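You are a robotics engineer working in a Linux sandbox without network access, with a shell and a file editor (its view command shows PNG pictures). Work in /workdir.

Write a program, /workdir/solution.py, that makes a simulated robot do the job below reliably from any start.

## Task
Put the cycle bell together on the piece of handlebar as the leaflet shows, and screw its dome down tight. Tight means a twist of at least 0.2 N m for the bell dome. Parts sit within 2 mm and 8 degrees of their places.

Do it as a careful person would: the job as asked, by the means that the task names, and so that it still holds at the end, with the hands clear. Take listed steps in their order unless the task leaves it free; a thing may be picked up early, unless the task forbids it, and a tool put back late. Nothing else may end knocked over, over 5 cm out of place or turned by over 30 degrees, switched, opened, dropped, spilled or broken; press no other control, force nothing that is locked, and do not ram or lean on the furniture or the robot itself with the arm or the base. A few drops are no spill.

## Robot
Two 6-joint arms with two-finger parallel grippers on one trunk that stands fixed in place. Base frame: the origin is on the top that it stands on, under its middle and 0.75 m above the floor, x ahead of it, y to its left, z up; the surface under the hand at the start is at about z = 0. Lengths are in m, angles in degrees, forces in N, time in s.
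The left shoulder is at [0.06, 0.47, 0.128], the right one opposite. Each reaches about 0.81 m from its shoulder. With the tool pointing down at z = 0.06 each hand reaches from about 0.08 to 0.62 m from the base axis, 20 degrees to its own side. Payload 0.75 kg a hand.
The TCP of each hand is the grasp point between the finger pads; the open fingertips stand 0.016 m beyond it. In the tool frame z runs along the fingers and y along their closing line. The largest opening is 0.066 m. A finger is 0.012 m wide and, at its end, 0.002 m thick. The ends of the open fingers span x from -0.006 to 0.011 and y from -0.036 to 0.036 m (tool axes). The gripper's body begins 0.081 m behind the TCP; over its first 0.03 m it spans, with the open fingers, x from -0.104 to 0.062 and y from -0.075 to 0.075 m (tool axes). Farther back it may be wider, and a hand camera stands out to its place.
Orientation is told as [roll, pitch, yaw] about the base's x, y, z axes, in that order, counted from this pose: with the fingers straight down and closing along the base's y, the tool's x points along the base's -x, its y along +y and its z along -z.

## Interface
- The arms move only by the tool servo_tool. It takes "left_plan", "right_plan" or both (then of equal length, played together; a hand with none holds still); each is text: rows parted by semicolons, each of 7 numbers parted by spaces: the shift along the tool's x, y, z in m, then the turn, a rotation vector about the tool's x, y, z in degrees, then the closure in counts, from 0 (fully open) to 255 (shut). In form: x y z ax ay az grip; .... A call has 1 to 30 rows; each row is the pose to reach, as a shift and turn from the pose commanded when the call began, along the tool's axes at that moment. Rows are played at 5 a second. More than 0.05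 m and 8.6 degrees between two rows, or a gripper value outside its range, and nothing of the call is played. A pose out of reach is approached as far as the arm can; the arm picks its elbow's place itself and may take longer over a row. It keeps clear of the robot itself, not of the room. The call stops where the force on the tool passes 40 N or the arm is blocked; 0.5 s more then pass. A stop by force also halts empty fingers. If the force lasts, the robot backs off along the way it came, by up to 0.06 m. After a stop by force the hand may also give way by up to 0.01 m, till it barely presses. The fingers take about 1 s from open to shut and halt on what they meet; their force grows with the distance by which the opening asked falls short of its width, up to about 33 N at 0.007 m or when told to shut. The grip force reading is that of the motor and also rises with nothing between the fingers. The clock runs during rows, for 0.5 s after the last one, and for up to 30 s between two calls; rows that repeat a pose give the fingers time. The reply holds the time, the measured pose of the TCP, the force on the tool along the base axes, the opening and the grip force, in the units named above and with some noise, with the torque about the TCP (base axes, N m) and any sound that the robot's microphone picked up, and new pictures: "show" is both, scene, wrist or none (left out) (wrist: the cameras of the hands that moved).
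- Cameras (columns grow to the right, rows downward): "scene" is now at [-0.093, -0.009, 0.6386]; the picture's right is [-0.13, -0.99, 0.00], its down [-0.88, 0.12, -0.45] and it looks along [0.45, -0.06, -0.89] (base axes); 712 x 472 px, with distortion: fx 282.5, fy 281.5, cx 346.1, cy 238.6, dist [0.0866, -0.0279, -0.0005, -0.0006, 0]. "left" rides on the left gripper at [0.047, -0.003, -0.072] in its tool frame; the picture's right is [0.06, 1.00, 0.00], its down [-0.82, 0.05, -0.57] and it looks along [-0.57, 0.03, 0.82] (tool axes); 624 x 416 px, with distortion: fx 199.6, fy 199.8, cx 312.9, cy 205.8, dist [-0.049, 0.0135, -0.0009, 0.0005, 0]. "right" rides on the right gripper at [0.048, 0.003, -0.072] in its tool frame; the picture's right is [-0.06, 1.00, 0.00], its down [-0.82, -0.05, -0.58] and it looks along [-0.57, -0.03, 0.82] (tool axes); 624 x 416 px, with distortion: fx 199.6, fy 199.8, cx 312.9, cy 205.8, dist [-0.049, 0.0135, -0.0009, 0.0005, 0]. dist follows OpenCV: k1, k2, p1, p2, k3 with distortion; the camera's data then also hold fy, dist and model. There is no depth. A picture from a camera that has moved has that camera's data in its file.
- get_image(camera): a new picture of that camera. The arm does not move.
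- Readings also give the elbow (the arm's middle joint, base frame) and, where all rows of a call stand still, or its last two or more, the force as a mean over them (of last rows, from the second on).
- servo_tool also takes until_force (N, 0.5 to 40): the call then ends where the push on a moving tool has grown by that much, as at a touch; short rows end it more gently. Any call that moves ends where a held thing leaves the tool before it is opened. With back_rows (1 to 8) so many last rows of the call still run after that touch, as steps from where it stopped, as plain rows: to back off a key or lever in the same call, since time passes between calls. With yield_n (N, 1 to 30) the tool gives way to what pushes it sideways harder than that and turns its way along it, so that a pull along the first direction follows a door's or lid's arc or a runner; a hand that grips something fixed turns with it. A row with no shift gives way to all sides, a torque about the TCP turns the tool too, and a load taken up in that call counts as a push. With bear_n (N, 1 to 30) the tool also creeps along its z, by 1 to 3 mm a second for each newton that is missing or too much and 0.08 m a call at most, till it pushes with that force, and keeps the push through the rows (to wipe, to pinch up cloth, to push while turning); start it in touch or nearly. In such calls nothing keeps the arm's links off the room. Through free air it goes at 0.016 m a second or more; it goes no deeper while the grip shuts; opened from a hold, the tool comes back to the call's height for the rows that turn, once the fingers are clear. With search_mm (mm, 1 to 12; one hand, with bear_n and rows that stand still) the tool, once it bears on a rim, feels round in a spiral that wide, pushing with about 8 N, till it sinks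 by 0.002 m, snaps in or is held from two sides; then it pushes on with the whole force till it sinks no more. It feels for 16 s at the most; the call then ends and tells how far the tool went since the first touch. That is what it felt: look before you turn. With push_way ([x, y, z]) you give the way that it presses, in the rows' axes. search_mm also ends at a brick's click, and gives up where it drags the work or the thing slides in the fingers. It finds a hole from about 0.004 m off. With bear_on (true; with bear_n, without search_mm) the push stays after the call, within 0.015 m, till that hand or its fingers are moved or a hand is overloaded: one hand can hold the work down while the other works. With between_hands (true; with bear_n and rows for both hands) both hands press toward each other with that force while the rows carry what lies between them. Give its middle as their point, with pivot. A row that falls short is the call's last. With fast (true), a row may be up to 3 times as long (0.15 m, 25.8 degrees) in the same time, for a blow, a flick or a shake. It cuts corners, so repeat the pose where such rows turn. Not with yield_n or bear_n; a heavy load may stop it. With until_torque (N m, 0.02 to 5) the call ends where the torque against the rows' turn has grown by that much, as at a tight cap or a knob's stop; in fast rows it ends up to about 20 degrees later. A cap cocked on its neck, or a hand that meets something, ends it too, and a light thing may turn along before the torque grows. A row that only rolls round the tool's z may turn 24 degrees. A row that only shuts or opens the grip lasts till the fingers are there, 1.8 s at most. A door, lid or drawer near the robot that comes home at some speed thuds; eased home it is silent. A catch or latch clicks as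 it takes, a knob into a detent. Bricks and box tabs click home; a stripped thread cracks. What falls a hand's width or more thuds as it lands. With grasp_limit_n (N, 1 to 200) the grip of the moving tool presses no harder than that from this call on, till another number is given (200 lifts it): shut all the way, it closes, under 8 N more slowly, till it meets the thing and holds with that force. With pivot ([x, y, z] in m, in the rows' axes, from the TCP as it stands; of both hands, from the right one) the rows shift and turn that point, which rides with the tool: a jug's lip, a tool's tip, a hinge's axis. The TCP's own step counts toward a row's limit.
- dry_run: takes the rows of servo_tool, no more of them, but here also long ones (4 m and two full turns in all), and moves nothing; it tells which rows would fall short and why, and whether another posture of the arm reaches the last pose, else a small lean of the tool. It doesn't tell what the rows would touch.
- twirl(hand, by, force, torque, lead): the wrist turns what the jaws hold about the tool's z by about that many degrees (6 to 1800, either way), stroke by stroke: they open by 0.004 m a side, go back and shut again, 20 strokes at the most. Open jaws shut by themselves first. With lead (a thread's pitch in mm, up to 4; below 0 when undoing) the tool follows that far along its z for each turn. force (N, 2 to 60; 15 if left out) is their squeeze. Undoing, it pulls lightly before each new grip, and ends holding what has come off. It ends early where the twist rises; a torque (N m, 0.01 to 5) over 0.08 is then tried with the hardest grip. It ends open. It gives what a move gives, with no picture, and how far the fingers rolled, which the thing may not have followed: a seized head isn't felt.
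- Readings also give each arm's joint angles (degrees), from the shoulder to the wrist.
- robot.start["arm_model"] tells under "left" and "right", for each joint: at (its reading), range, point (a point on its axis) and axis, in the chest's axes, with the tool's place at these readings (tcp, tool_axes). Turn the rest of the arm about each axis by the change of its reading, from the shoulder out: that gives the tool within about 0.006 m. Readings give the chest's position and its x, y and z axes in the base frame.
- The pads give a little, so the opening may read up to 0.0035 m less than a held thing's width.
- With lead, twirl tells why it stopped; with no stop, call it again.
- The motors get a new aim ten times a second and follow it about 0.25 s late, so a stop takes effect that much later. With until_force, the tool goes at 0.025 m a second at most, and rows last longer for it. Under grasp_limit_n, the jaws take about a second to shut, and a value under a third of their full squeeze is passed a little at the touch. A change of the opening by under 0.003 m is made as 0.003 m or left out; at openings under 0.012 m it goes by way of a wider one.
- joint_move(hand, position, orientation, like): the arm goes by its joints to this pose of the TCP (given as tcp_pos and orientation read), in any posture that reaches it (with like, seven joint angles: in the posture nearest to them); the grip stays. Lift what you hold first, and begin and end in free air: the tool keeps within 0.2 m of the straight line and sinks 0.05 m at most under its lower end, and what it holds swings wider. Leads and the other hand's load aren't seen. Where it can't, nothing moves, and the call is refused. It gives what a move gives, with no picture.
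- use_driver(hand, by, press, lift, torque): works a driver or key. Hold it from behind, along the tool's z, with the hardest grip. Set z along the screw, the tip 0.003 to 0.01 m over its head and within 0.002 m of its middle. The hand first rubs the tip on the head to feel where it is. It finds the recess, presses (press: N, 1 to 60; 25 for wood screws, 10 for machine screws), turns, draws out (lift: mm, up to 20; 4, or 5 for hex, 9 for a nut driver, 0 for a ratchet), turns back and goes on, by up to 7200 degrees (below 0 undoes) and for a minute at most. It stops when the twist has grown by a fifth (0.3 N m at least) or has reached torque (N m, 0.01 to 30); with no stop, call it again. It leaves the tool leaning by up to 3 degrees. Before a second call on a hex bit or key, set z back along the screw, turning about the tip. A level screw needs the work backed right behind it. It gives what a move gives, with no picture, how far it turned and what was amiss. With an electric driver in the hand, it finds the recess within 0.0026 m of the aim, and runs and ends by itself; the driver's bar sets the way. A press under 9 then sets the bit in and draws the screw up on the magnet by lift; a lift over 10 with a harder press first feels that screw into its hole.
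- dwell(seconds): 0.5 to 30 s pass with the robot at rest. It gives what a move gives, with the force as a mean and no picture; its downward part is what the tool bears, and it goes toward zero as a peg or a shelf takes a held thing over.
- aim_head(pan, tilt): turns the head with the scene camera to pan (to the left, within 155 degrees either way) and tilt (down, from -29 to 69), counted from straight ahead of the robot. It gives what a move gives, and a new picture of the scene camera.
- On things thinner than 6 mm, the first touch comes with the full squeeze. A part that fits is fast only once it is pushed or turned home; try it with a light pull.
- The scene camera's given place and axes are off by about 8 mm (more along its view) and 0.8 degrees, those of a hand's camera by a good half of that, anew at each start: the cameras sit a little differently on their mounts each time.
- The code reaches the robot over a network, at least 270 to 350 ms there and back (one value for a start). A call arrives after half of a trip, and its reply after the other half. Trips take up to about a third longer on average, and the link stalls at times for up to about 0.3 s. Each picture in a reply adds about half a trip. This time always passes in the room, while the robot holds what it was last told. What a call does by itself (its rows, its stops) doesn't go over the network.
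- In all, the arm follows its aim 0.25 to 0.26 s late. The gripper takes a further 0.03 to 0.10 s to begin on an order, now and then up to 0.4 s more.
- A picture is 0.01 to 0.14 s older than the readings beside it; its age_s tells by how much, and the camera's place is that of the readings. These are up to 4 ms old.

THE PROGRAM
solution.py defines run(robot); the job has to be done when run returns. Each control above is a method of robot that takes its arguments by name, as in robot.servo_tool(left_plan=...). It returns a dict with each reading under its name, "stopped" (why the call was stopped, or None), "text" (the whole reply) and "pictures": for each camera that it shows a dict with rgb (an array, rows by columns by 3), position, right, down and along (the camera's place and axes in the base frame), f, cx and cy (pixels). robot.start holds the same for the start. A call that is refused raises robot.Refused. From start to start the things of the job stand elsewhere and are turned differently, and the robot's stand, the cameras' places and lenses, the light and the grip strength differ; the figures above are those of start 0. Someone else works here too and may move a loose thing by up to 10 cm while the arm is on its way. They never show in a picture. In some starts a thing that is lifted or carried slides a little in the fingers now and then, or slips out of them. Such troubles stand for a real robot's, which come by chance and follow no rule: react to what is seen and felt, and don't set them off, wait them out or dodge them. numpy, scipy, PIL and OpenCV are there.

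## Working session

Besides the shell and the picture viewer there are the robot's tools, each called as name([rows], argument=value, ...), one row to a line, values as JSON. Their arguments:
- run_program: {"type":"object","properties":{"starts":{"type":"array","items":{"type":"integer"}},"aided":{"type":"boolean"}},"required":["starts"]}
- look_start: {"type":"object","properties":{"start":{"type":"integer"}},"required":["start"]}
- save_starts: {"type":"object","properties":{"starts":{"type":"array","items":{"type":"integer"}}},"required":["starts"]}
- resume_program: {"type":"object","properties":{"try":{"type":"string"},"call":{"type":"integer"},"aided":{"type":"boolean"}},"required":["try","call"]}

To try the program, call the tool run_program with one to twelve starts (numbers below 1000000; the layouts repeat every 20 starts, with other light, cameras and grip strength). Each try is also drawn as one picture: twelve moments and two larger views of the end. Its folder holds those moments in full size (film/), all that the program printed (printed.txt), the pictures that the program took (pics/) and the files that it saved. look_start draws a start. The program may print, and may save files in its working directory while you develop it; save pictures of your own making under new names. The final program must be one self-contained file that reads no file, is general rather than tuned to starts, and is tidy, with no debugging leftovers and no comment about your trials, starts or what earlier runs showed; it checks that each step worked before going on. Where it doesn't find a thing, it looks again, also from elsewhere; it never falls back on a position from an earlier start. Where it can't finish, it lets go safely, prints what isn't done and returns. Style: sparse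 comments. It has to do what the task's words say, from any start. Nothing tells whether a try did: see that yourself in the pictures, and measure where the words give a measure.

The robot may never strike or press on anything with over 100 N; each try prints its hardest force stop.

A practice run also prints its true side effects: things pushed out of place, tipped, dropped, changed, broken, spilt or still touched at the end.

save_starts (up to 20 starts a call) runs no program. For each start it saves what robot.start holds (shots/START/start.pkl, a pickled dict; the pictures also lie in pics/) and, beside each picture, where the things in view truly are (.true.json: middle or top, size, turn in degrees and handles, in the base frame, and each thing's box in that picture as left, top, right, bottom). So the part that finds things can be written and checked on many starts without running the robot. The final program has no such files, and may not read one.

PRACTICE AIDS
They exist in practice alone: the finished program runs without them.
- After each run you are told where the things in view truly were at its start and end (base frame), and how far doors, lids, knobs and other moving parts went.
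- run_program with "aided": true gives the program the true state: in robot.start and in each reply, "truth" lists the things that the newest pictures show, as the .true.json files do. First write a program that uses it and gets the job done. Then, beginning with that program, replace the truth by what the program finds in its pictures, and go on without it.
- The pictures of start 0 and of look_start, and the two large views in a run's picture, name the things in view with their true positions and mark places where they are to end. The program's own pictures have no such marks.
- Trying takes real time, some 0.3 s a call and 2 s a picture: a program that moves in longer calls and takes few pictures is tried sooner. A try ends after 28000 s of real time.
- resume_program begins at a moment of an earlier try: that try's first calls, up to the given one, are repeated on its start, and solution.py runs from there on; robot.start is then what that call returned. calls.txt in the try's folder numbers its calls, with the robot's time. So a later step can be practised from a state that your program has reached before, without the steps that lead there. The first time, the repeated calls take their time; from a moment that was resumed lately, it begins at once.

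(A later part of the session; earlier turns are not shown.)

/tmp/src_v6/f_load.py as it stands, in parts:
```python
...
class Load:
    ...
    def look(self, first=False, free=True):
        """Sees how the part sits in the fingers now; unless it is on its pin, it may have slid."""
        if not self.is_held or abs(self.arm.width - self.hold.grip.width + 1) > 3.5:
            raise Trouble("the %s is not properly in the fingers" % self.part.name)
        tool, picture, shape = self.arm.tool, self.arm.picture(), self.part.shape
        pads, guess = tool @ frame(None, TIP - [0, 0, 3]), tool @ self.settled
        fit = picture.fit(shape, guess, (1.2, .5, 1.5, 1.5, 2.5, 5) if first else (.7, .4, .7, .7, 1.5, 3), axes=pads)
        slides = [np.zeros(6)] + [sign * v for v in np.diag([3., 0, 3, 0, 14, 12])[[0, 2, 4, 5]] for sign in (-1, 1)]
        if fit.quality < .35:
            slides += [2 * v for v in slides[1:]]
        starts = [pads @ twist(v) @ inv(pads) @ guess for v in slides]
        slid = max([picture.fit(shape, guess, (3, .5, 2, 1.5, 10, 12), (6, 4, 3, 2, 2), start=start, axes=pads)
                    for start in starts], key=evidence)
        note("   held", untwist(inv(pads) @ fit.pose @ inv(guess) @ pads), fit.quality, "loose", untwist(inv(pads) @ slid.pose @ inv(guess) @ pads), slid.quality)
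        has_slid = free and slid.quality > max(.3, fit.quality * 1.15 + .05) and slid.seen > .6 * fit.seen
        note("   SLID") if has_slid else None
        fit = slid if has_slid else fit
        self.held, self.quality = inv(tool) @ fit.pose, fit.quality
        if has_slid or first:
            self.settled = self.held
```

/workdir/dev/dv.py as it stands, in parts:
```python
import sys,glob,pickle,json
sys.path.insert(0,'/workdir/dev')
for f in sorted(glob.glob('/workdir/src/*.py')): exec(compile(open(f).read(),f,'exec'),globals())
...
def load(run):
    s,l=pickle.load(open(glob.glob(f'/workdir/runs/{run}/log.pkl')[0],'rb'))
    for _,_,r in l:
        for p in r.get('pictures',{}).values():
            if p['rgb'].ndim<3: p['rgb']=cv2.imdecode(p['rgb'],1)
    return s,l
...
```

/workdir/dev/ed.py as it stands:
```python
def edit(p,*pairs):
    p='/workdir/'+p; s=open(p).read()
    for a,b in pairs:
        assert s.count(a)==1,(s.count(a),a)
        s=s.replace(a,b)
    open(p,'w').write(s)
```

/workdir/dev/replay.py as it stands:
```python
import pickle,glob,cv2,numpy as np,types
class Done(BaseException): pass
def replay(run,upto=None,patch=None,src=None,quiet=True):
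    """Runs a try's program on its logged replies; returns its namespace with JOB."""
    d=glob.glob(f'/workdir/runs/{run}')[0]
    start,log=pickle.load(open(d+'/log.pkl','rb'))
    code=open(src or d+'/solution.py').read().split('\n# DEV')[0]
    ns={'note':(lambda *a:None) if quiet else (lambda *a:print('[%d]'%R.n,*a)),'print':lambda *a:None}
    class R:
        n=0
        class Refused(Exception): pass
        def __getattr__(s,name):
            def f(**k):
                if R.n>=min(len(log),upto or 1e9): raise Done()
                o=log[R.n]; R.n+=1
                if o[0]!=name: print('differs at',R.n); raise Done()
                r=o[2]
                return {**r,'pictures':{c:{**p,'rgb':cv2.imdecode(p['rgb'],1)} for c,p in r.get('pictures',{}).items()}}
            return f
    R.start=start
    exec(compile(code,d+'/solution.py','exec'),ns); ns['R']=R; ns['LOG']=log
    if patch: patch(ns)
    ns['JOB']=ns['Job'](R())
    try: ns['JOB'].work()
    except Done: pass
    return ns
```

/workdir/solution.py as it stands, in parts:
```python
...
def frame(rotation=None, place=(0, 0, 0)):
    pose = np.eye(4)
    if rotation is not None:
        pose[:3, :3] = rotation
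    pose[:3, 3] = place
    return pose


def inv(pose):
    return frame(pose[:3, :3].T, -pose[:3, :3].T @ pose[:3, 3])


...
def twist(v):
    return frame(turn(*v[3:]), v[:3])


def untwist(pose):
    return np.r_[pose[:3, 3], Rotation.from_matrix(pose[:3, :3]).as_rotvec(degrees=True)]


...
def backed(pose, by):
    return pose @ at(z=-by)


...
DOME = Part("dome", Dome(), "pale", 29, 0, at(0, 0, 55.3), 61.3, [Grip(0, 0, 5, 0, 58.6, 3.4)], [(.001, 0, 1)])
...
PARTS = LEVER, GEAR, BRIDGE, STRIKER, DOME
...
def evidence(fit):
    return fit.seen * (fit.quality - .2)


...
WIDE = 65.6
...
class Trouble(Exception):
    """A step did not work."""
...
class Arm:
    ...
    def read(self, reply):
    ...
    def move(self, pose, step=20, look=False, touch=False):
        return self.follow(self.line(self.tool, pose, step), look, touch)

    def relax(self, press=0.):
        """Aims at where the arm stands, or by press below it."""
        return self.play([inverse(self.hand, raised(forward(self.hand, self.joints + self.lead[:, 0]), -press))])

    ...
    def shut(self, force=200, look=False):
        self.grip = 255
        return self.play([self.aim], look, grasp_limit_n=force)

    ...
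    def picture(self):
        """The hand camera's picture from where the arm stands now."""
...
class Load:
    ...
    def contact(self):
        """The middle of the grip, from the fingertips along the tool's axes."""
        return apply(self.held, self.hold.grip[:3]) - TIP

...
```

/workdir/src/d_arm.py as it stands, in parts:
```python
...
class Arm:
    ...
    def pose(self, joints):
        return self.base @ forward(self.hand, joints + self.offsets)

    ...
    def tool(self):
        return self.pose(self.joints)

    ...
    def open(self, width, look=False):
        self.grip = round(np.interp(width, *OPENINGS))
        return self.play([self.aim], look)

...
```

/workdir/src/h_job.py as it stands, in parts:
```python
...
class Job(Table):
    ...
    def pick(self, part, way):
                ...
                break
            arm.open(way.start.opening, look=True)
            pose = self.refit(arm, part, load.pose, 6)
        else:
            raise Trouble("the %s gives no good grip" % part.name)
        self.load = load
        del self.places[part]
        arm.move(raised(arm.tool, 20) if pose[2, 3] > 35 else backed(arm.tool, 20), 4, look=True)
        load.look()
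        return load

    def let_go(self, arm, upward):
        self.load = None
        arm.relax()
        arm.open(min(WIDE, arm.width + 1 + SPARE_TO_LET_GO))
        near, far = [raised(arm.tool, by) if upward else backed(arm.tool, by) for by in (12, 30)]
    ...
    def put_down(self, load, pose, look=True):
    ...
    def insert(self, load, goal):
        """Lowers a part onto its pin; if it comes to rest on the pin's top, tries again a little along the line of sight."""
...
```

```bash
cd /workdir; ls runs/049_start6112; cat > /tmp/r1.py <<'E'
import sys; sys.path.insert(0,'/workdir/dev')
from replay import *
def patch(ns):
    L=ns['Load']; old=L.look
    def look(s,first=False,free=True):
        try: old(s,first,free)
        finally: print('[%d]'%ns['R'].n,s.part.name,'first' if first else '', 'contact',np.round(s.contact,1),'q %.2f'%s.quality,'w %.1f'%s.arm.width,'z %.0f'%s.pose[2,3], 'tilt %.0f'%ns['tilt_of'](s.pose), 'tooltilt %.0f'%ns['tilt_of'](s.arm.tool@ns['DOWN']))
    L.look=look
    ns['print']=lambda *a:print('[%d]'%ns['R'].n,*a)
replay(sys.argv[1],patch=patch)
E
python3 /tmp/r1.py 049_start6112 | grep -i "dome\|trouble"
```

```text
calls.txt
film
film.png
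log.pkl
notes.txt
pics
printed.txt
solution.py
[131] dome first contact [ 0.7  0.  -4.5] q 0.82 w 57.7 z 1 tilt 2 tooltilt 0
[132] dome  contact [ 0.7  0.1 -4.6] q 0.71 w 57.7 z 13 tilt 3 tooltilt 1
[133] Trouble: the left hand was stopped on its way.
[165] dome first contact [-1.4 -0.1 -4.4] q 0.84 w 58.2 z 0 tilt 1 tooltilt 12
[166] dome  contact [-3.1 -0.1 -4.7] q 0.88 w 58.2 z 8 tilt 9 tooltilt 11
[167] dome  contact [-3.4  0.  -5. ] q 0.61 w 58.2 z 91 tilt 1 tooltilt 2
[168] dome  contact [-3.4  0.1 -5. ] q 0.71 w 58.2 z 66 tilt 0 tooltilt 1
[169] dome  contact [-3.4  0.1 -5. ] q 0.73 w 58.2 z 61 tilt 0 tooltilt 1
[170] dome  contact [-3.3  0.1 -5.1] q 0.68 w 58.2 z 60 tilt 0 tooltilt 2
[171] dome  contact [-3.4  0.1 -5. ] q 0.77 w 58.2 z 61 tilt 1 tooltilt 1
[172] dome  contact [-3.4  0.1 -5. ] q 0.71 w 58.2 z 63 tilt 0 tooltilt 2
[173] dome  contact [-3.4 -0.  -4.9] q 0.73 w 58.2 z 63 tilt 0 tooltilt 2
[174] dome  contact [-2.8  0.2 -5.4] q 0.64 w 58.2 z 60 tilt 1 tooltilt 2
[175] dome  contact [-2.5 -0.1 -4.6] q 0.71 w 58.0 z 56 tilt 1 tooltilt 1
[244] The bell is together; its dome took a twist of 0.44 N m.
```

```bash
cd /workdir; python3 - <<'E'
import cv2,numpy as np,json
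ims=[]
for n in (164,165):
    f=f'runs/052_start8112/pics/{n}_left'
    im=cv2.imread(f+'.png')[90:290,190:440]
    ims.append(cv2.resize(im,None,fx=2.6,fy=2.6,interpolation=cv2.INTER_CUBIC))
    j=json.load(open(f+'.json')); print({k:j[k] for k in j if k in('position','along','age_s')})
cv2.imwrite('/tmp/s3.png',np.hstack(ims))
E
ls runs/*/notes.txt | wc -l; grep -c "SLID" runs/0[3-5]*/notes.txt | grep -v ":0" | tr '\n' ' '; echo; grep -h "SLID" -B1 runs/0[3-5]*/notes.txt | grep held | cut -c1-170 | head -50
```

```text
{'position': [0.3777, 0.1256, 0.089], 'along': [0.2934, -0.4773, -0.8283], 'age_s': 0.117}
{'position': [0.378, 0.1252, 0.1026], 'along': [0.2855, -0.4701, -0.8352], 'age_s': 0.132}
190
runs/030_start320/notes.txt:1 runs/030_start321/notes.txt:1 runs/030_start323/notes.txt:1 runs/030_start324/notes.txt:4 runs/031_start343/notes.txt:2 runs/031_start347/notes.txt:1 runs/033_start1019/notes.txt:1 runs/038_start361/notes.txt:2 runs/038_start370/notes.txt:1 runs/038_start419/notes.txt:1 runs/043_start3107/notes.txt:1 runs/044_start500/notes.txt:1 runs/044_start509/notes.txt:1 runs/044_start512/notes.txt:1 runs/044_start515/notes.txt:3 runs/045_start527/notes.txt:3 runs/046_start527/notes.txt:3 runs/046_start541/notes.txt:3 runs/046_start548/notes.txt:2 runs/046_start554/notes.txt:1 runs/049_start370/notes.txt:1 runs/049_start5006/notes.txt:1 runs/049_start6110/notes.txt:1 runs/049_start6112/notes.txt:1 runs/050_start565/notes.txt:1 runs/050_start576/notes.txt:1 
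[35]    held [ 0.19 -0.19  0.02  0.02  0.25  0.15] 0.10 loose [ -0.12  -0.05  -0.41   0.48   4.95 -12.73] 0.63
[26]    held [-0.9  -0.32 -0.32  0.9  -1.36 -6.59] 0.33 loose [ -1.62  -0.4    0.93   1.12  -1.28 -16.02] 0.84
[50]    held [-0.07 -0.3   0.59  0.37  0.55 -0.85] 0.57 loose [-0.77 -0.14  1.18  0.38  4.15 -1.91] 0.71
[48]    held [ 0.12 -0.06  1.37  0.   -2.64 -1.14] 0.40 loose [ -1.47  -0.5    1.01  -2.43 -12.77   3.44] 0.70
[77]    held [ 0.32  0.48  1.18 -0.87 -0.4  -1.53] 0.32 loose [ -2.28   0.68   2.89  -3.13 -11.41   2.46] 0.68
[100]    held [-0.59  0.38  0.23 -0.67 -0.08  2.51] 0.48 loose [-1.13 -0.18  1.51 -2.51 -3.61  2.5 ] 0.65
[263]    held [-0.09  0.01 -0.75 -0.3   0.49 -0.05] 0.53 loose [-0.36 -0.06 -1.15 -0.94  4.81  4.59] 0.70
[23]    held [ 0.12 -0.07  0.05  0.07  0.14  0.95] 0.31 loose [-0.46  0.03  0.38  0.68  8.94 -0.07] 0.40
[26]    held [ 0.07 -0.22  0.03  0.12 -0.17 -0.87] 0.34 loose [  0.4   -0.08   0.83   0.33 -10.08   0.5 ] 0.49
[111]    held [-0.83 -0.02 -0.42  0.04  0.17 -1.57] 0.08 loose [ -0.38  -0.3    0.02   0.09  -2.08 -15.01] 0.43
[97]    held [ 0.26 -0.06  0.25  0.05 -0.26 -2.92] 0.24 loose [ 2.45  0.08  1.22  0.09  4.97 -3.58] 0.85
[40]    held [-0.58 -0.16 -0.32 -0.01  0.05 -5.57] 0.32 loose [ 0.24  0.03 -0.28 -1.32  8.58 -7.27] 0.62
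[113]    held [ 0.54 -0.1   0.29 -0.04 -0.43  0.24] 0.46 loose [ 2.08 -0.01  1.7   0.11 -4.1   0.02] 0.78
[26]    held [ 0.11 -0.26  0.08  0.08 -0.2  -2.65] 0.21 loose [ -0.17  -0.09   0.76  -0.1   -1.43 -13.07] 0.70
[49]    held [0.07 0.04 0.08 0.02 0.29 0.08] 0.41 loose [-0.16  0.1   0.91 -0.03  8.34 -0.73] 0.56
[154]    held [-0.35  0.   -0.19  0.07  0.26 -2.81] 0.27 loose [-2.29  0.13 -0.95  0.27 12.78 -3.02] 0.41
[65]    held [-0.17 -0.19 -0.37  0.09  0.6  -4.14] 0.59 loose [-0.13 -0.33 -1.07 -0.04  3.9  -4.57] 0.74
[36]    held [-0.24 -0.15  0.53 -0.13  0.29 -0.57] 0.04 loose [ -1.94   0.61  -0.16   0.97  -0.6  -16.66] 0.46
[133]    held [-0.22 -0.01  0.21 -0.01  0.54  0.08] 0.65 loose [-0.29 -0.02 -0.12 -0.06 11.98  0.11] 0.85
[156]    held [-0.    0.19 -1.77 -1.13  0.22  2.94] 0.39 loose [-0.12  0.12 -2.97 -0.98  5.05  3.04] 0.70
[181]    held [ 0.64 -0.02  0.27  0.05 -0.11 -2.43] 0.23 loose [ 0.04 -0.13  1.27 -0.62 -6.44 -8.89] 0.73
[213]    held [ 0.43 -0.03  0.14 -0.02  0.16  0.03] 0.40 loose [ 1.2   0.04  2.33 -0.11 18.34 -0.19] 0.69
[89]    held [ 0.11 -0.21 -0.6   0.04 -0.4  -0.37] 0.13 loose [ 0.07 -0.18 -0.76 -0.16 -0.1   6.08] 0.32
[142]    held [ 0.17  0.16  0.32  0.02 -0.14  0.03] 0.29 loose [-0.09  0.02 -0.64  0.14 12.32 -0.46] 0.66
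[431]    held [-0.17  0.06 -0.36  0.16  1.72 -0.13] 0.70 loose [-0.33  0.02 -0.94  0.58  6.84 -0.83] 0.88
[35]    held [ 0.03 -0.2  -0.08  0.04 -0.13 -2.38] 0.24 loose [-0.45  0.09  0.67 -1.3  -1.46 -9.02] 0.70
[43]    held [-0.14  0.03 -0.09 -0.4   0.69 -5.26] 0.58 loose [ 0.03  0.08 -0.03 -1.27  8.23 -5.59] 0.73
[49]    held [-0.02  0.12 -0.15 -0.53  1.47 -2.91] 0.52 loose [ 0.03  0.01 -0.12 -1.9   3.82 -2.37] 0.69
[62]    held [ 0.12 -0.12  0.1   0.03  0.04 -2.03] 0.29 loose [ -0.11  -0.2    0.58  -0.98  -1.15 -10.44] 0.77
[221]    held [-0.2   0.16 -0.26  0.17  0.14 -7.42] 0.23 loose [ -0.07   0.45  -0.59   0.51  -3.84 -11.86] 0.50
[289]    held [-0.04 -0.1   0.25  0.06  0.28 -0.08] 0.29 loose [-0.38 -0.04  6.55 -0.12  0.38 -1.03] 0.80
[37]    held [-0.08 -0.18 -0.18 -0.07  0.94  1.5 ] 0.59 loose [ 0.58 -0.1  -0.66 -0.79  7.15  1.39] 0.78
[44]    held [-0.23 -0.09 -0.22 -0.01  1.6   1.02] 0.56 loose [ 0.22 -0.04 -0.42 -0.21  4.74  0.92] 0.70
[42]    held [-0.26 -0.39  0.03 -0.16  0.71 -6.14] 0.52 loose [ 0.16 -0.3   0.58 -0.1   9.34 -6.47] 0.74
[177]    held [-0.09 -0.07 -0.33  0.15  0.44  0.17] 0.49 loose [-0.36 -0.07 -0.85  1.31  2.75 -2.88] 0.63
[103]    held [ 0.84  0.    0.61  0.1   0.43 -1.96] 0.23 loose [ 1.23 -0.03  1.2   0.03  1.72 -4.3 ] 0.42
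[83]    held [ 0.62 -0.08  0.49 -0.01 -0.1  -0.34] 0.33 loose [ 1.05  0.06  4.07 -0.11  2.86 -0.5 ] 0.52
[166]    held [-1.45 -0.03 -0.72  0.01 -1.95 -0.06] 0.59 loose [-1.92 -0.01 -0.06 -0.08 -9.59  0.64] 0.88
[31]    held [ 0.04 -0.43 -0.09  0.14 -0.2  -1.85] 0.20 loose [ 0.02 -0.04  0.55  0.23 -4.8  -8.88] 0.63
[58]    held [ 0.   -0.03  0.26 -0.01  0.16 -0.07] 0.62 loose [-0.6  -0.04  1.28 -0.01  0.87  1.53] 0.79
```

View /tmp/s3.png

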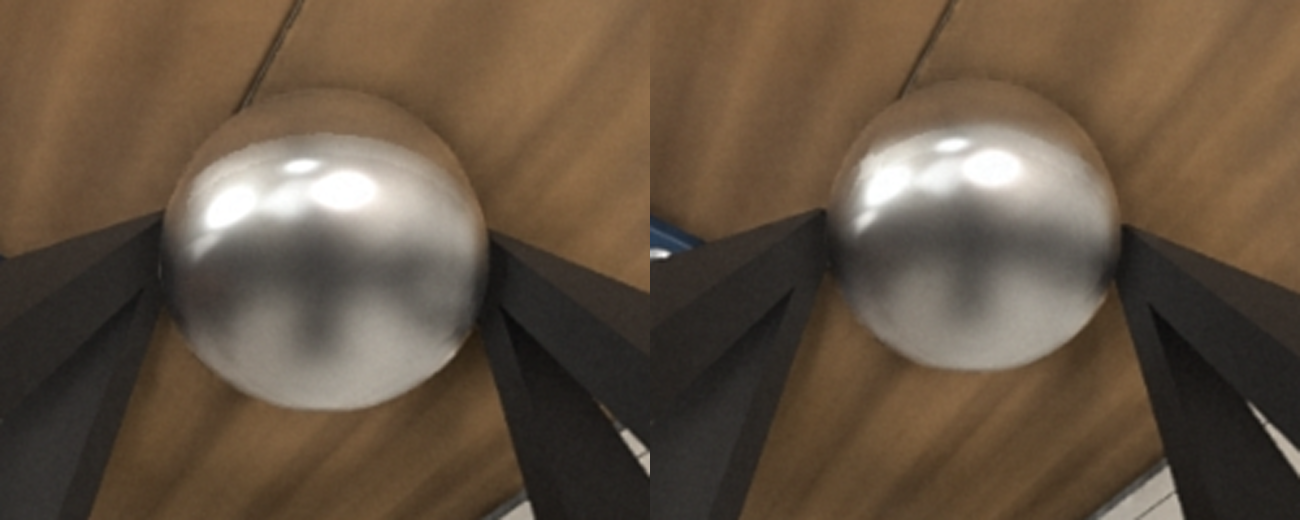

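```bash
cd /workdir; grep -n "^def route" -A32 solution.py; grep -n "def seek" -A36 solution.py; cat dev/drop.py; cat dev/build.sh; cat dev/ed.py
```

```text
1076:def route(arm, target, points, things):
1077-    """Joint angles on a way to the target that keeps the points (in the tool's frame) clear of things."""
1078-    def risk(path, near, floor):
1079-        worst = 0.
1080-        for q in path:
1081-            swept = apply(arm.pose(q), points)
1082-            worst = max(worst, crowding(swept, near) + max(0, floor - swept[:, 2].min()) + NO_WAY * (room_for(arm, q) < -3))
1083-        return worst
1084-
1085-    def way_up(end, height):
1086-        lowest = apply(end, points)[:, 2].min()
1087-        # On the way up a thing may be as near as it is at the start.
1088-        near = [Thing(shape, pose, min(margin, shape.distance(apply(inv(pose) @ end, points)) - 1))
1089-                for shape, pose, margin in things]
1090-        rise, ways = max(0, height - lowest), []
1091-        for k, pose in enumerate((raised(end, rise), backed(end, rise / max(.5, -end[2, 2])))):
1092-            for pull in (0, 50, 120):
1093-                high = arm.within_reach(pose, pull)
1094-                cost = risk(arm.line(end, high, 8), near, min(lowest - 1, 10)) + risk([arm.solve(high)], wide, 0) / 2
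1095-                ways.append((cost + pull / 100 + k / 10, high))
1096-                if cost < .1 and len(ways) == 1:
1097-                    return ways[0]
1098-        return min(ways, key=lambda way: way[0])
1099-
1100-    wide = [thing._replace(margin=min(thing.margin + 14, 39)) for thing in things]
1101-    best = np.inf, None
1102-    for height in (20, 45, 70, 100, 125, 160):
1103-        if height / 200 > best[0]:
1104-            break
1105-        (up, a), (down, b) = way_up(arm.tool, height), way_up(target, height)
1106-        qa, qb = arm.solve(a), arm.solve(b)
1107-        straight = np.linspace(qa, qb, int(max(abs(qb - qa).max() / 7, gap(a, b) / 20)) + 2)
1108-        # The way across may bow toward the shoulder.
1319:    def seek(self, part, near=None):
1320-        """Looks for a part with the head's camera, then with the hands': where it fell, about the stand and all over."""
1321-        if self.scan(part) or part in self.places:
1322-            return
1323-        spots = [] if near is None else [near[:2]]
1324-        spots += [apply(self.stand, (x, y, 0))[:2] for x, y in ((40, 0), (-40, 0), (70, -90), (70, 90))]
1325-        spots += [(x, y) for y in (-60, -220, 60, 220) for x in (130, 280, 430)]
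1326-        if not any(self.glance(part, *spot) for spot in spots) and not any(self.scan(part, aim) for aim in HEAD_AIMS[1:]):
1327-            self.fallen.add(part)
1328-            self.misleading, self.strictness = [], .6
1329-            raise Trouble("the %s was not found" % part.name)
1330-
1331-    def needed(self, part, quality):
1332-        """How well a part has to match; the black striker, once it lies tipped, merges with its shadow."""
1333-        return quality * min(self.strictness, .75 if part is STRIKER and part in self.fallen else 1)
1334-
1335-    def examine(self, part):
1336-        """Finds how a part lies, from above and then from close views on two sides."""
1337-        arm = self.nearest_arm(part.centre(self.places[part]))
1338-        self.take_turn(arm)
1339-        arm.open(WIDE)
1340-        place, others, quality = self.places[part], self.fixtures(arm.stand), 0.
1341-        picture = self.look_at(arm, part.centre(place), (100, 130))
1342-        if picture is not None:
1343-            self.note_places(picture, arm)
1344-            quality, pose = identify([picture], part, [part.centre(place), part.centre(self.places[part])], others, arm.stand)
1345-        least = .3 if quality > .45 else .4
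1346-        if quality > .25 * self.strictness:
1347-            self.places[part], point, pictures, sides = pose, part.centre(pose), [], []
1348-            for view in (view for distance in (50, 75, 100) for view in self.viewpoints(arm, point, distance)):
1349-                side = unit((view @ arm.mount)[:3, 3] - point)
1350-                if len(sides) < 2 and all(side @ other < .88 for other in sides):
1351-                    self.travel(arm, view)
1352-                    pictures.append(arm.picture())
1353-                    sides.append(side)
1354-            quality, pose = identify(pictures or [picture], part, [point, part.centre(place)], others, arm.stand)
1355-        if quality < self.needed(part, least):

_DROPS={}
_travel=Table.travel
def _drop_travel(self,arm,target,load=None,look=True):
    rng=_DROPS.setdefault('rng',np.random.default_rng(int(sum(self.robot.start['left_tcp_pos'])*1e4+np.asarray(self.robot.start['pictures']['scene']['rgb'],float).sum())%100000))
    if 'which' not in _DROPS: _DROPS['which']=[PARTS[k] for k in DROP] if isinstance(DROP,tuple) else [PARTS[k] for k in rng.choice(5,DROP,replace=False)]
    if load is not None and load.part in _DROPS['which']:
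        _DROPS['which'].remove(load.part)
        path=route(arm,target,load.points(),self.obstacles(arm,load.part))
        n=max(1,int(len(path)*rng.uniform(.05,.9)))
        arm.follow(path[:n]); note('DROP',load.part.name,load.pose[:3,3],'stand',arm.stand[:2,3])
        arm.open(min(WIDE,arm.width+12)); arm.shut()
        raise Trouble('the %s hand was stopped on its way'%arm.hand)
    return _travel(self,arm,target,load,look)
Table.travel=_drop_travel
#!/bin/bash
# build.sh [RUNDIR N [EXPERIMENT.py]]
cd /workdir
if [ -n "$3" ]; then sed '/^# DEV/,$d' runs/$1/solution.py | grep -v '^RESUME=' > solution.py; cat $3 >> solution.py; else cat src/*.py > solution.py; fi
[ -n "$1" ] && echo "RESUME=('$1',$2)" >> solution.py
cat dev/hook.py >> solution.py; python3 -m py_compile solution.py
def edit(p,*pairs):
    p='/workdir/'+p; s=open(p).read()
    for a,b in pairs:
        assert s.count(a)==1,(s.count(a),a)
        s=s.replace(a,b)
    open(p,'w').write(s)
```

```bash
cd /workdir; python3 - <<'E'
import glob,re,numpy as np
num=lambda s:[float(x) for x in re.findall(r'-?\d+\.?\d*(?:e-?\d+)?',s)]
out=[]
for f in sorted(glob.glob('runs/0[3-5]*/notes.txt')):
    L=open(f).read().split('\n')
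    for i,l in enumerate(L):
        if ' width' in l and 'miss' in l and i+2<len(L):
            w=num(l.split('width')[1])[0]; m=num(l.split('miss')[1])
            j=i+1
            if 'held' not in L[j] or (j+1<len(L) and ' width' in L[j+1]): continue
            a=num(L[j].split('held')[1]); 
            if len(a)<14: continue
            dz=a[9] if 'SLID' in L[j+1] else a[2]
            out.append((m[2]+dz,m[2],dz,w,f[5:-10],l[:6]))
out.sort(reverse=True); print(len(out),np.percentile([o[0] for o in out],[5,50,95,99]).round(1))
for o in out[:8]: print(np.round(o[:4],1),o[4:])
E
python3 - <<'E'
import sys; sys.path.insert(0,'/workdir/dev')
from ed import edit
edit('src/h_job.py',("""        load.look()
        return load
""","""        load.look()
        if load.contact[2] > 2.5:
            if pose[2, 3] <= 35:
                self.put_down(load, pose)
            raise Trouble("the %s slid to the fingertips" % part.name)
        return load
"""))
E
dev/build.sh; grep -n "slid to the" solution.py
```

```text
445 [-2.1 -0.6  1.   1.8]
[ 7.8  1.2  6.6 56.9] ('046_start541', '[288] ')
[ 2.2  2.1  0.1 29.5] ('038_start399', '[86]  ')
[ 2.2  2.   0.2 40.1] ('050_start578', '[136] ')
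[ 2.1  1.9  0.2 16.1] ('045_start515', '[151] ')
[ 1.8  1.6  0.2 40. ] ('044_start515', '[293] ')
[ 1.7  0.8  0.9 16.2] ('038_start419', '[48]  ')
[ 1.7  1.7 -0.   7.5] ('030_start321', '[30]  ')
[ 1.7  1.5  0.2 58.2] ('050_start578', '[187] ')
1526:            raise Trouble("the %s slid to the fingertips" % part.name)
```

```bash
cd /workdir; sed -i 's/load.contact\[2\] > 2.5:/load.contact[2] > 1.5:/' src/h_job.py; dev/build.sh; grep -n -B4 -A2 "slid to the" solution.py
```

```text
1522-        load.look()
1523-        if load.contact[2] > 1.5:
1524-            if pose[2, 3] <= 35:
1525-                self.put_down(load, pose)
1526:            raise Trouble("the %s slid to the fingertips" % part.name)
1527-        return load
1528-
```

run_program(starts=[8112,541], aided=true)

```text
start 8112: the program ran to its end; ended at 545 s after 203 calls; force stops 0; side effects: none; picture: runs/053_start8112/film.png
truly, at the start (base frame, m): red thumb lever middle [0.215, -0.029, 0.008], turned 91.0 degrees; cream gear wheel middle [0.39, -0.005, 0.005], turned 101.0 degrees; blue gear bridge middle [0.267, -0.139, 0.003], turned -63.0 degrees; bell striker middle [0.395, -0.084, 0.011], turned -66.0 degrees; bell dome middle [0.402, 0.09, 0.015], turned -25.0 degrees; striker rest middle [0.285, -0.23, 0.01], turned -90.0 degrees; bell leaflet middle [0.589, -0.02, 0.133], turned -90.0 degrees
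truly, at the end (base frame, m): red thumb lever middle [0.301, -0.023, 0.054], turned -91.0 degrees; bell dome middle [0.325, -0.02, 0.068], turned 21.0 degrees; scrap tray middle [0.32, 0.52, 0.013], turned -90.0 degrees; striker rest middle [0.285, -0.23, 0.01], turned -90.0 degrees; cracked seal middle [0.415, 0.59, 0.007], turned -90.0 degrees; new seal middle [0.23, 0.6, 0.007], turned -90.0 degrees; bell leaflet middle [0.589, -0.02, 0.133], turned -90.0 degrees; pump leaflet middle [0.589, 0.71, 0.133], turned -90.0 degrees
The bell is together; its dome took a twist of 0.52 N m.
calls 203 pics 88 t 544.3 cpu 43

start 541: the program ran to its end; ended at 700 s after 259 calls; force stops 0; side effects: none; picture: runs/053_start541/film.png
truly, at the start (base frame, m): red thumb lever middle [0.506, -0.05, 0.008], turned 2.0 degrees; cream gear wheel middle [0.32, 0.238, 0.005], turned 69.0 degrees; blue gear bridge middle [0.446, 0.026, 0.003], turned -48.0 degrees; bell striker middle [0.495, 0.073, 0.011], turned 44.0 degrees; bell dome middle [0.277, -0.063, 0.015], turned -24.0 degrees; striker rest middle [0.335, -0.18, 0.01], turned -90.0 degrees; bell leaflet middle [0.646, 0.118, 0.133], turned -91.0 degrees
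truly, at the end (base frame, m): red thumb lever middle [0.351, 0.027, 0.054], turned -86.0 degrees; bell dome middle [0.375, 0.03, 0.068], turned -24.0 degrees; striker rest middle [0.335, -0.18, 0.01], turned -90.0 degrees; scrap tray middle [0.37, 0.57, 0.013], turned -90.0 degrees; new seal middle [0.28, 0.65, 0.007], turned -90.0 degrees; cracked seal middle [0.465, 0.64, 0.007], turned -90.0 degrees; bell leaflet middle [0.646, 0.118, 0.133], turned -91.0 degrees
The bell is together; its dome took a twist of 0.45 N m.
calls 259 pics 105 t 699.7 cpu 49
```

```bash
cd /workdir; cat > dev/slide.py <<'E'

_SL={}
_look=Load.look
def _slide_look(self,first=False,free=True):
    _look(self,first,free)
    rng=_SL.setdefault('rng',np.random.default_rng(int(abs(self.arm.tool[:3,3]).sum()*100)))
    if 'which' not in _SL: _SL['which']=[DOME,PARTS[rng.integers(4)]]
    if first and self.part in _SL['which'] and self.quality>.3:
        _SL['which'].remove(self.part)
        d=rng.uniform(8,12.5) if self.part is DOME else rng.uniform(3.5,5.5)
        arm=self.arm; t=arm.tool
        arm.open(min(WIDE,arm.width+5))
        for _ in range(3): arm.move(backed(t,d),1.5)
        arm.relax(); arm.shut(look=True)
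        print('SLIDE',self.part.name,round(d,1),'got',np.round((inv(t)@arm.tool)[:3,3],1),'w',round(arm.width,1)); _SL['next']=True
    elif not first and _SL.pop('next',0): print('  seen',np.round(self.contact,1),round(self.quality,2))
Load.look=_slide_look
E
dev/build.sh; cat dev/slide.py >> solution.py; python3 -m py_compile solution.py
```

```text
(no output)
```

run_program(starts=[580,585,592,593,596,598], aided=true)

```text
start 580: the program ran to its end; ended at 762 s after 291 calls; force stops 0; side effects: none; picture: runs/054_start580/film.png
truly, at the start (base frame, m): red thumb lever middle [0.385, 0.186, 0.008], turned -175.0 degrees; cream gear wheel middle [0.201, 0.15, 0.005], turned 69.0 degrees; blue gear bridge middle [0.416, -0.118, 0.003], turned -88.0 degrees; bell striker middle [0.354, -0.156, 0.011], turned -21.0 degrees; bell dome middle [0.306, 0.148, 0.015], turned -46.0 degrees; striker rest middle [0.335, -0.23, 0.01], turned -90.0 degrees; bell leaflet middle [0.644, -0.035, 0.133], turned -92.0 degrees
truly, at the end (base frame, m): red thumb lever middle [0.351, -0.023, 0.054], turned -90.0 degrees; bell dome middle [0.375, -0.02, 0.068], turned -44.0 degrees; striker rest middle [0.335, -0.23, 0.01], turned -90.0 degrees; scrap tray middle [0.37, 0.52, 0.013], turned -90.0 degrees; new seal middle [0.28, 0.6, 0.007], turned -90.0 degrees; cracked seal middle [0.465, 0.59, 0.007], turned -90.0 degrees
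Trouble: the gear wheel has moved.
SLIDE gear bridge 5.2 got [ 1.4 -0.  -5.5] w 29.7
  seen [ 0.3 -0.1  0.3] 0.85
SLIDE dome 12.0 got [ -0.2  -1.8 -13.4] w 55.4
  seen [-0.8  0.1 -4. ] 0.48
Trouble: the dome sits badly in the fingers.
The bell is together; its dome took a twist of 0.62 N m.
calls 291 pics 121 t 761.5 cpu 76

start 585: the program ran to its end; ended at 795 s after 298 calls; force stops 0; side effects: none; picture: runs/054_start585/film.png
truly, at the start (base frame, m): red thumb lever middle [0.407, 0.059, 0.008], turned -5.0 degrees; cream gear wheel middle [0.24, 0.069, 0.005], turned -100.0 degrees; blue gear bridge middle [0.362, -0.057, 0.003], turned -71.0 degrees; bell striker middle [0.423, -0.075, 0.011], turned -3.0 degrees; bell dome middle [0.134, 0.086, 0.015], turned -131.0 degrees; striker rest middle [0.285, -0.18, 0.01], turned -90.0 degrees; bell leaflet middle [0.566, -0.061, 0.133], turned -91.0 degrees
truly, at the end (base frame, m): red thumb lever middle [0.301, 0.027, 0.054], turned -87.0 degrees; bell dome middle [0.325, 0.03, 0.068], turned -100.0 degrees; scrap tray middle [0.32, 0.57, 0.013], turned -90.0 degrees; striker rest middle [0.285, -0.18, 0.01], turned -90.0 degrees; cracked seal middle [0.415, 0.64, 0.007], turned -90.0 degrees; new seal middle [0.23, 0.65, 0.007], turned -90.0 degrees; bell leaflet middle [0.566, -0.061, 0.133], turned -91.0 degrees
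SLIDE gear wheel 5.3 got [-0.   0.1 -6.2] w 0.0
Trouble: the gear wheel is not properly in the fingers.
  seen [-0.5  0.  -4. ] 0.62
SLIDE dome 8.2 got [-1.3  0.4 -8.9] w 58.1
  seen [-0.8  0.1 -4.3] 0.37
The bell is together; its dome took a twist of 0.54 N m.
calls 298 pics 127 t 795.2 cpu 90

start 592: the program ran to its end; ended at 651 s after 260 calls; force stops 0; side effects: none; picture: runs/054_start592/film.png
truly, at the start (base frame, m): red thumb lever middle [0.215, -0.029, 0.008], turned 91.0 degrees; cream gear wheel middle [0.39, -0.005, 0.005], turned 101.0 degrees; blue gear bridge middle [0.267, -0.139, 0.003], turned -63.0 degrees; bell striker middle [0.395, -0.084, 0.011], turned -66.0 degrees; bell dome middle [0.402, 0.09, 0.015], turned -25.0 degrees; striker rest middle [0.285, -0.23, 0.01], turned -90.0 degrees; bell leaflet middle [0.589, -0.02, 0.133], turned -90.0 degrees
truly, at the end (base frame, m): red thumb lever middle [0.301, -0.023, 0.054], turned -88.0 degrees; bell dome middle [0.325, -0.02, 0.068], turned -39.0 degrees; scrap tray middle [0.32, 0.52, 0.013], turned -90.0 degrees; striker rest middle [0.285, -0.23, 0.01], turned -90.0 degrees; cracked seal middle [0.415, 0.59, 0.007], turned -90.0 degrees; new seal middle [0.23, 0.6, 0.007], turned -90.0 degrees; bell leaflet middle [0.589, -0.02, 0.133], turned -90.0 degrees; pump leaflet middle [0.589, 0.71, 0.133], turned -90.0 degrees
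SLIDE striker 5.1 got [-0.1 -0.1 -3.6] w 39.1
  seen [ 2.6  0.  -0.5] 0.49
SLIDE dome 10.3 got [-0.9 -0.3 -8.3] w 57.8
  seen [1.1 0.1 2.2] 0.74
Trouble: the dome slid to the fingertips.
The bell is together; its dome took a twist of 0.58 N m.
calls 260 pics 110 t 650.6 cpu 57

start 593: the program ran to its end; ended at 669 s after 264 calls; force stops 0; side effects: none; picture: runs/054_start593/film.png
truly, at the start (base frame, m): red thumb lever middle [0.159, 0.106, 0.008], turned 138.0 degrees; cream gear wheel middle [0.444, -0.174, 0.005], turned 77.0 degrees; blue gear bridge middle [0.389, 0.031, 0.003], turned -108.0 degrees; bell striker middle [0.417, 0.166, 0.011], turned -159.0 degrees; bell dome middle [0.255, -0.043, 0.015], turned 49.0 degrees; striker rest middle [0.285, -0.18, 0.01], turned -90.0 degrees; bell leaflet middle [0.591, 0.036, 0.133], turned -88.0 degrees
truly, at the end (base frame, m): red thumb lever middle [0.301, 0.027, 0.054], turned -90.0 degrees; bell dome middle [0.325, 0.03, 0.068], turned 28.0 degrees; scrap tray middle [0.32, 0.57, 0.013], turned -90.0 degrees; striker rest middle [0.285, -0.18, 0.01], turned -90.0 degrees; cracked seal middle [0.415, 0.64, 0.007], turned -90.0 degrees; new seal middle [0.23, 0.65, 0.007], turned -90.0 degrees; bell leaflet middle [0.591, 0.036, 0.133], turned -88.0 degrees
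SLIDE thumb lever 4.3 got [-0.2 -0.4 -4.6] w 7.6
  seen [ 1.7  0.1 -0.9] 0.69
SLIDE dome 9.6 got [-0.9  0.4 -9. ] w 56.7
  seen [0.8 0.1 5.8] 0.74
Trouble: the dome slid to the fingertips.
The bell is together; its dome took a twist of 0.55 N m.
calls 264 pics 105 t 668.7 cpu 55

start 596: the program ran to its end; ended at 625 s after 246 calls; force stops 0; side effects: none; picture: runs/054_start596/film.png
truly, at the start (base frame, m): red thumb lever middle [0.506, -0.072, 0.008], turned -60.0 degrees; cream gear wheel middle [0.369, 0.156, 0.005], turned -79.0 degrees; blue gear bridge middle [0.3, -0.229, 0.003], turned -44.0 degrees; bell striker middle [0.168, -0.172, 0.011], turned 10.0 degrees; bell dome middle [0.143, -0.06, 0.015], turned 23.0 degrees; striker rest middle [0.335, -0.33, 0.01], turned -90.0 degrees; bell leaflet middle [0.649, -0.205, 0.133], turned -90.0 degrees; scrap tray middle [0.37, 0.42, 0.013], turned -90.0 degrees
truly, at the end (base frame, m): red thumb lever middle [0.351, -0.123, 0.054], turned -90.0 degrees; cream gear wheel middle [0.375, -0.135, 0.051], turned 14.0 degrees; blue gear bridge middle [0.366, -0.128, 0.06], turned -34.0 degrees; bell dome middle [0.375, -0.12, 0.068], turned -24.0 degrees; striker rest middle [0.335, -0.33, 0.01], turned -90.0 degrees; scrap tray middle [0.37, 0.42, 0.013], turned -90.0 degrees; new seal middle [0.28, 0.5, 0.007], turned -90.0 degrees; cracked seal middle [0.465, 0.49, 0.007], turned -90.0 degrees; bell leaflet middle [0.649, -0.205, 0.133], turned -90.0 degrees; pump leaflet middle [0.639, 0.61, 0.133], turned -90.0 degrees
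SLIDE striker 5.2 got [ 0.4 -0.5 -5.4] w 39.3
  seen [-0.4  0.1  0.1] 0.76
SLIDE dome 9.8 got [  0.2  -0.2 -10.2] w 57.4
  seen [ 0.6 -0.   5.6] 0.75
Trouble: the dome slid to the fingertips.
The bell is together; its dome took a twist of 0.51 N m.
calls 246 pics 100 t 624.8 cpu 49

start 598: the program ran to its end; ended at 801 s after 284 calls; force stops 0; side effects: none; picture: runs/054_start598/film.png
truly, at the start (base frame, m): red thumb lever middle [0.346, -0.048, 0.008], turned 93.0 degrees; cream gear wheel middle [0.237, -0.126, 0.005], turned 178.0 degrees; blue gear bridge middle [0.215, -0.076, 0.003], turned -42.0 degrees; bell striker middle [0.166, 0.066, 0.011], turned 144.0 degrees; bell dome middle [0.092, -0.154, 0.015], turned 158.0 degrees; bell leaflet middle [0.498, 0.048, 0.133], turned -95.0 degrees; striker rest middle [0.235, -0.18, 0.01], turned -90.0 degrees
truly, at the end (base frame, m): red thumb lever middle [0.251, 0.027, 0.054], turned -90.0 degrees; bell dome middle [0.275, 0.03, 0.068], turned 133.0 degrees; scrap tray middle [0.27, 0.57, 0.013], turned -90.0 degrees; striker rest middle [0.235, -0.18, 0.01], turned -90.0 degrees; cracked seal middle [0.365, 0.64, 0.007], turned -90.0 degrees; bell leaflet middle [0.498, 0.048, 0.133], turned -95.0 degrees; new seal middle [0.18, 0.65, 0.007], turned -90.0 degrees
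Trouble: the thumb lever has moved.
SLIDE thumb lever 4.5 got [-0.6  1.6 -6.3] w 0.0
Trouble: the thumb lever is not properly in the fingers.
  seen [-0.2  0.  -3.4] 0.73
SLIDE dome 12.2 got [ -0.8  -0.6 -11.9] w 56.4
Trouble: the dome is not properly in the fingers.
  seen [ 0.3 -0.  -3.4] 0.68
The bell is together; its dome took a twist of 0.50 N m.
calls 284 pics 117 t 800.4 cpu 109
```

```bash
cd /workdir; grep -n "^def evidence" -A4 solution.py; cat > /tmp/r2.py <<'E'
import sys; sys.path.insert(0,'/workdir/dev')
from replay import *
def patch(ns):
    g=types.SimpleNamespace(**ns); L=ns['Load']; old=L.look
    def look(s,first=False,free=True):
        if not first and ns['_SL'].get('next') and s.is_held:
            tool,pic,shape=s.arm.tool,s.arm.picture(),s.part.shape
            pads,guess=tool@g.frame(None,g.TIP-[0,0,3]),tool@s.settled
            fit=pic.fit(shape,guess,(.7,.4,.7,.7,1.5,3),axes=pads); print(s.part.name,'tight q %.2f'%fit.quality,'w %.1f'%s.arm.width)
            for z in (0,3,6,9,12):
                st=pads@g.twist(np.array([0,0,z,0,0,0.]))@g.inv(pads)@guess; o=[]
                for centre in (guess,st):
                    f=pic.fit(shape,centre,(3,.5,2,1.5,10,12),(6,4,3,2,2),start=st,axes=pads)
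                    o.append('%s q %.2f seen %.0f ev %.2f'%(np.round(g.untwist(g.inv(pads)@f.pose@g.inv(guess)@pads),1)[[0,2,4]],f.quality,f.seen,g.evidence(f)))
                print('  ',z,*o,sep=' | ')
            if s.part.name=='dome': raise Done()
        old(s,first,free)
    L.look=look
    exec(open('/workdir/dev/slide.py').read(),ns)
replay(sys.argv[1],patch=patch)
E
python3 /tmp/r2.py 054_start580 > /tmp/a.txt & python3 /tmp/r2.py 054_start585 > /tmp/b.txt; wait; cat /tmp/a.txt /tmp/b.txt
```

```text
670:def evidence(fit):
671-    return fit.seen * (fit.quality - .2)
672-
673-
674-def level_axes(shape, pose):
gear bridge tight q 0.09 w 29.7
   | 0 | [0.3 4.2 0.3] q 0.84 seen 99 ev 62.80 | [0.3 4.2 0.3] q 0.84 seen 99 ev 62.80
   | 3 | [0.3 4.2 0.3] q 0.84 seen 99 ev 62.80 | [-0.   4.9  1.1] q 0.85 seen 99 ev 64.50
   | 6 | [0.3 4.2 0.4] q 0.84 seen 99 ev 62.80 | [-0.3  5.5  1.7] q 0.86 seen 99 ev 65.44
   | 9 | [0.3 4.2 0.3] q 0.84 seen 99 ev 62.79 | [-0.6  6.   2.3] q 0.86 seen 99 ev 65.38
   | 12 | [ 2.8  1.1 -4.1] q 0.21 seen 92 ev 1.24 | [-0.7 12.4  0. ] q 0.08 seen 114 ev -13.46
dome tight q 0.28 w 55.4
   | 0 | [  0.5   1.2 -13.8] q 0.42 seen 91 ev 20.01 | [  0.5   1.2 -13.8] q 0.42 seen 91 ev 20.01
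   | 3 | [  0.2   3.  -13. ] q 0.45 seen 93 ev 23.35 | [  0.1   3.6 -14.7] q 0.46 seen 91 ev 24.08
   | 6 | [-0.2  6.3 -9. ] q 0.42 seen 93 ev 20.03 | [-0.4  7.9 -8.1] q 0.44 seen 93 ev 22.01
   | 9 | [-0.4 13.3  0.4] q 0.85 seen 96 ev 62.10 | [-0.6 13.6 -0.7] q 0.89 seen 96 ev 66.29
   | 12 | [-0.4 13.3  0.4] q 0.86 seen 96 ev 63.34 | [-0.6 13.7 -1. ] q 0.89 seen 97 ev 66.71
gear wheel tight q 0.62 w 16.3
   | 0 | [-0.   0.4  1.9] q 0.65 seen 67 ev 30.09 | [-0.   0.4  1.9] q 0.65 seen 67 ev 30.09
   | 3 | [-0.   0.3  1.4] q 0.63 seen 67 ev 28.71 | [-1.   2.6  4.1] q 0.66 seen 69 ev 31.83
   | 6 | [-0.   0.3  1.4] q 0.64 seen 67 ev 29.43 | [-1.9  4.5  3.9] q 0.61 seen 70 ev 28.52
   | 9 | [-0.1  0.5  1.9] q 0.64 seen 68 ev 30.35 | [-2.7  6.4  4. ] q 0.62 seen 70 ev 29.36
   | 12 | [-0.1  0.5  1.8] q 0.65 seen 68 ev 31.03 | [-3.5 10.9 -6.4] q 0.27 seen 76 ev 5.57
dome tight q 0.14 w 58.1
   | 0 | [-1.5  1.4 -6.2] q 0.26 seen 95 ev 5.72 | [-1.5  1.4 -6.2] q 0.26 seen 95 ev 5.72
   | 3 | [-0.5  3.3  0.5] q 0.21 seen 95 ev 1.35 | [-0.9  4.1 -2.3] q 0.22 seen 96 ev 1.47
   | 6 | [-0.   7.1  5.1] q 0.22 seen 98 ev 2.01 | [-0.3 10.5  3.7] q 0.37 seen 101 ev 17.50
   | 9 | [1.7 8.  8.1] q 0.58 seen 98 ev 37.23 | [1.6 8.9 2.5] q 0.58 seen 100 ev 38.37
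   | 12 | [1.7 7.8 9.4] q 0.55 seen 98 ev 33.95 | [1.5 9.3 0.8] q 0.63 seen 100 ev 42.56
```

```bash
cd /workdir; python3 - <<'E'
import sys; sys.path.insert(0,'/workdir/dev')
from ed import edit
edit('src/f_load.py',("""            slides += [2 * v for v in slides[1:]]
""","""            slides += [2 * v for v in slides[1:]]
        slides.append(np.array([0, 0, 10., 0, 0, 0]))
"""))
E
dev/build.sh; cat dev/slide.py >> solution.py; python3 -m py_compile solution.py
```

```text
(no output)
```

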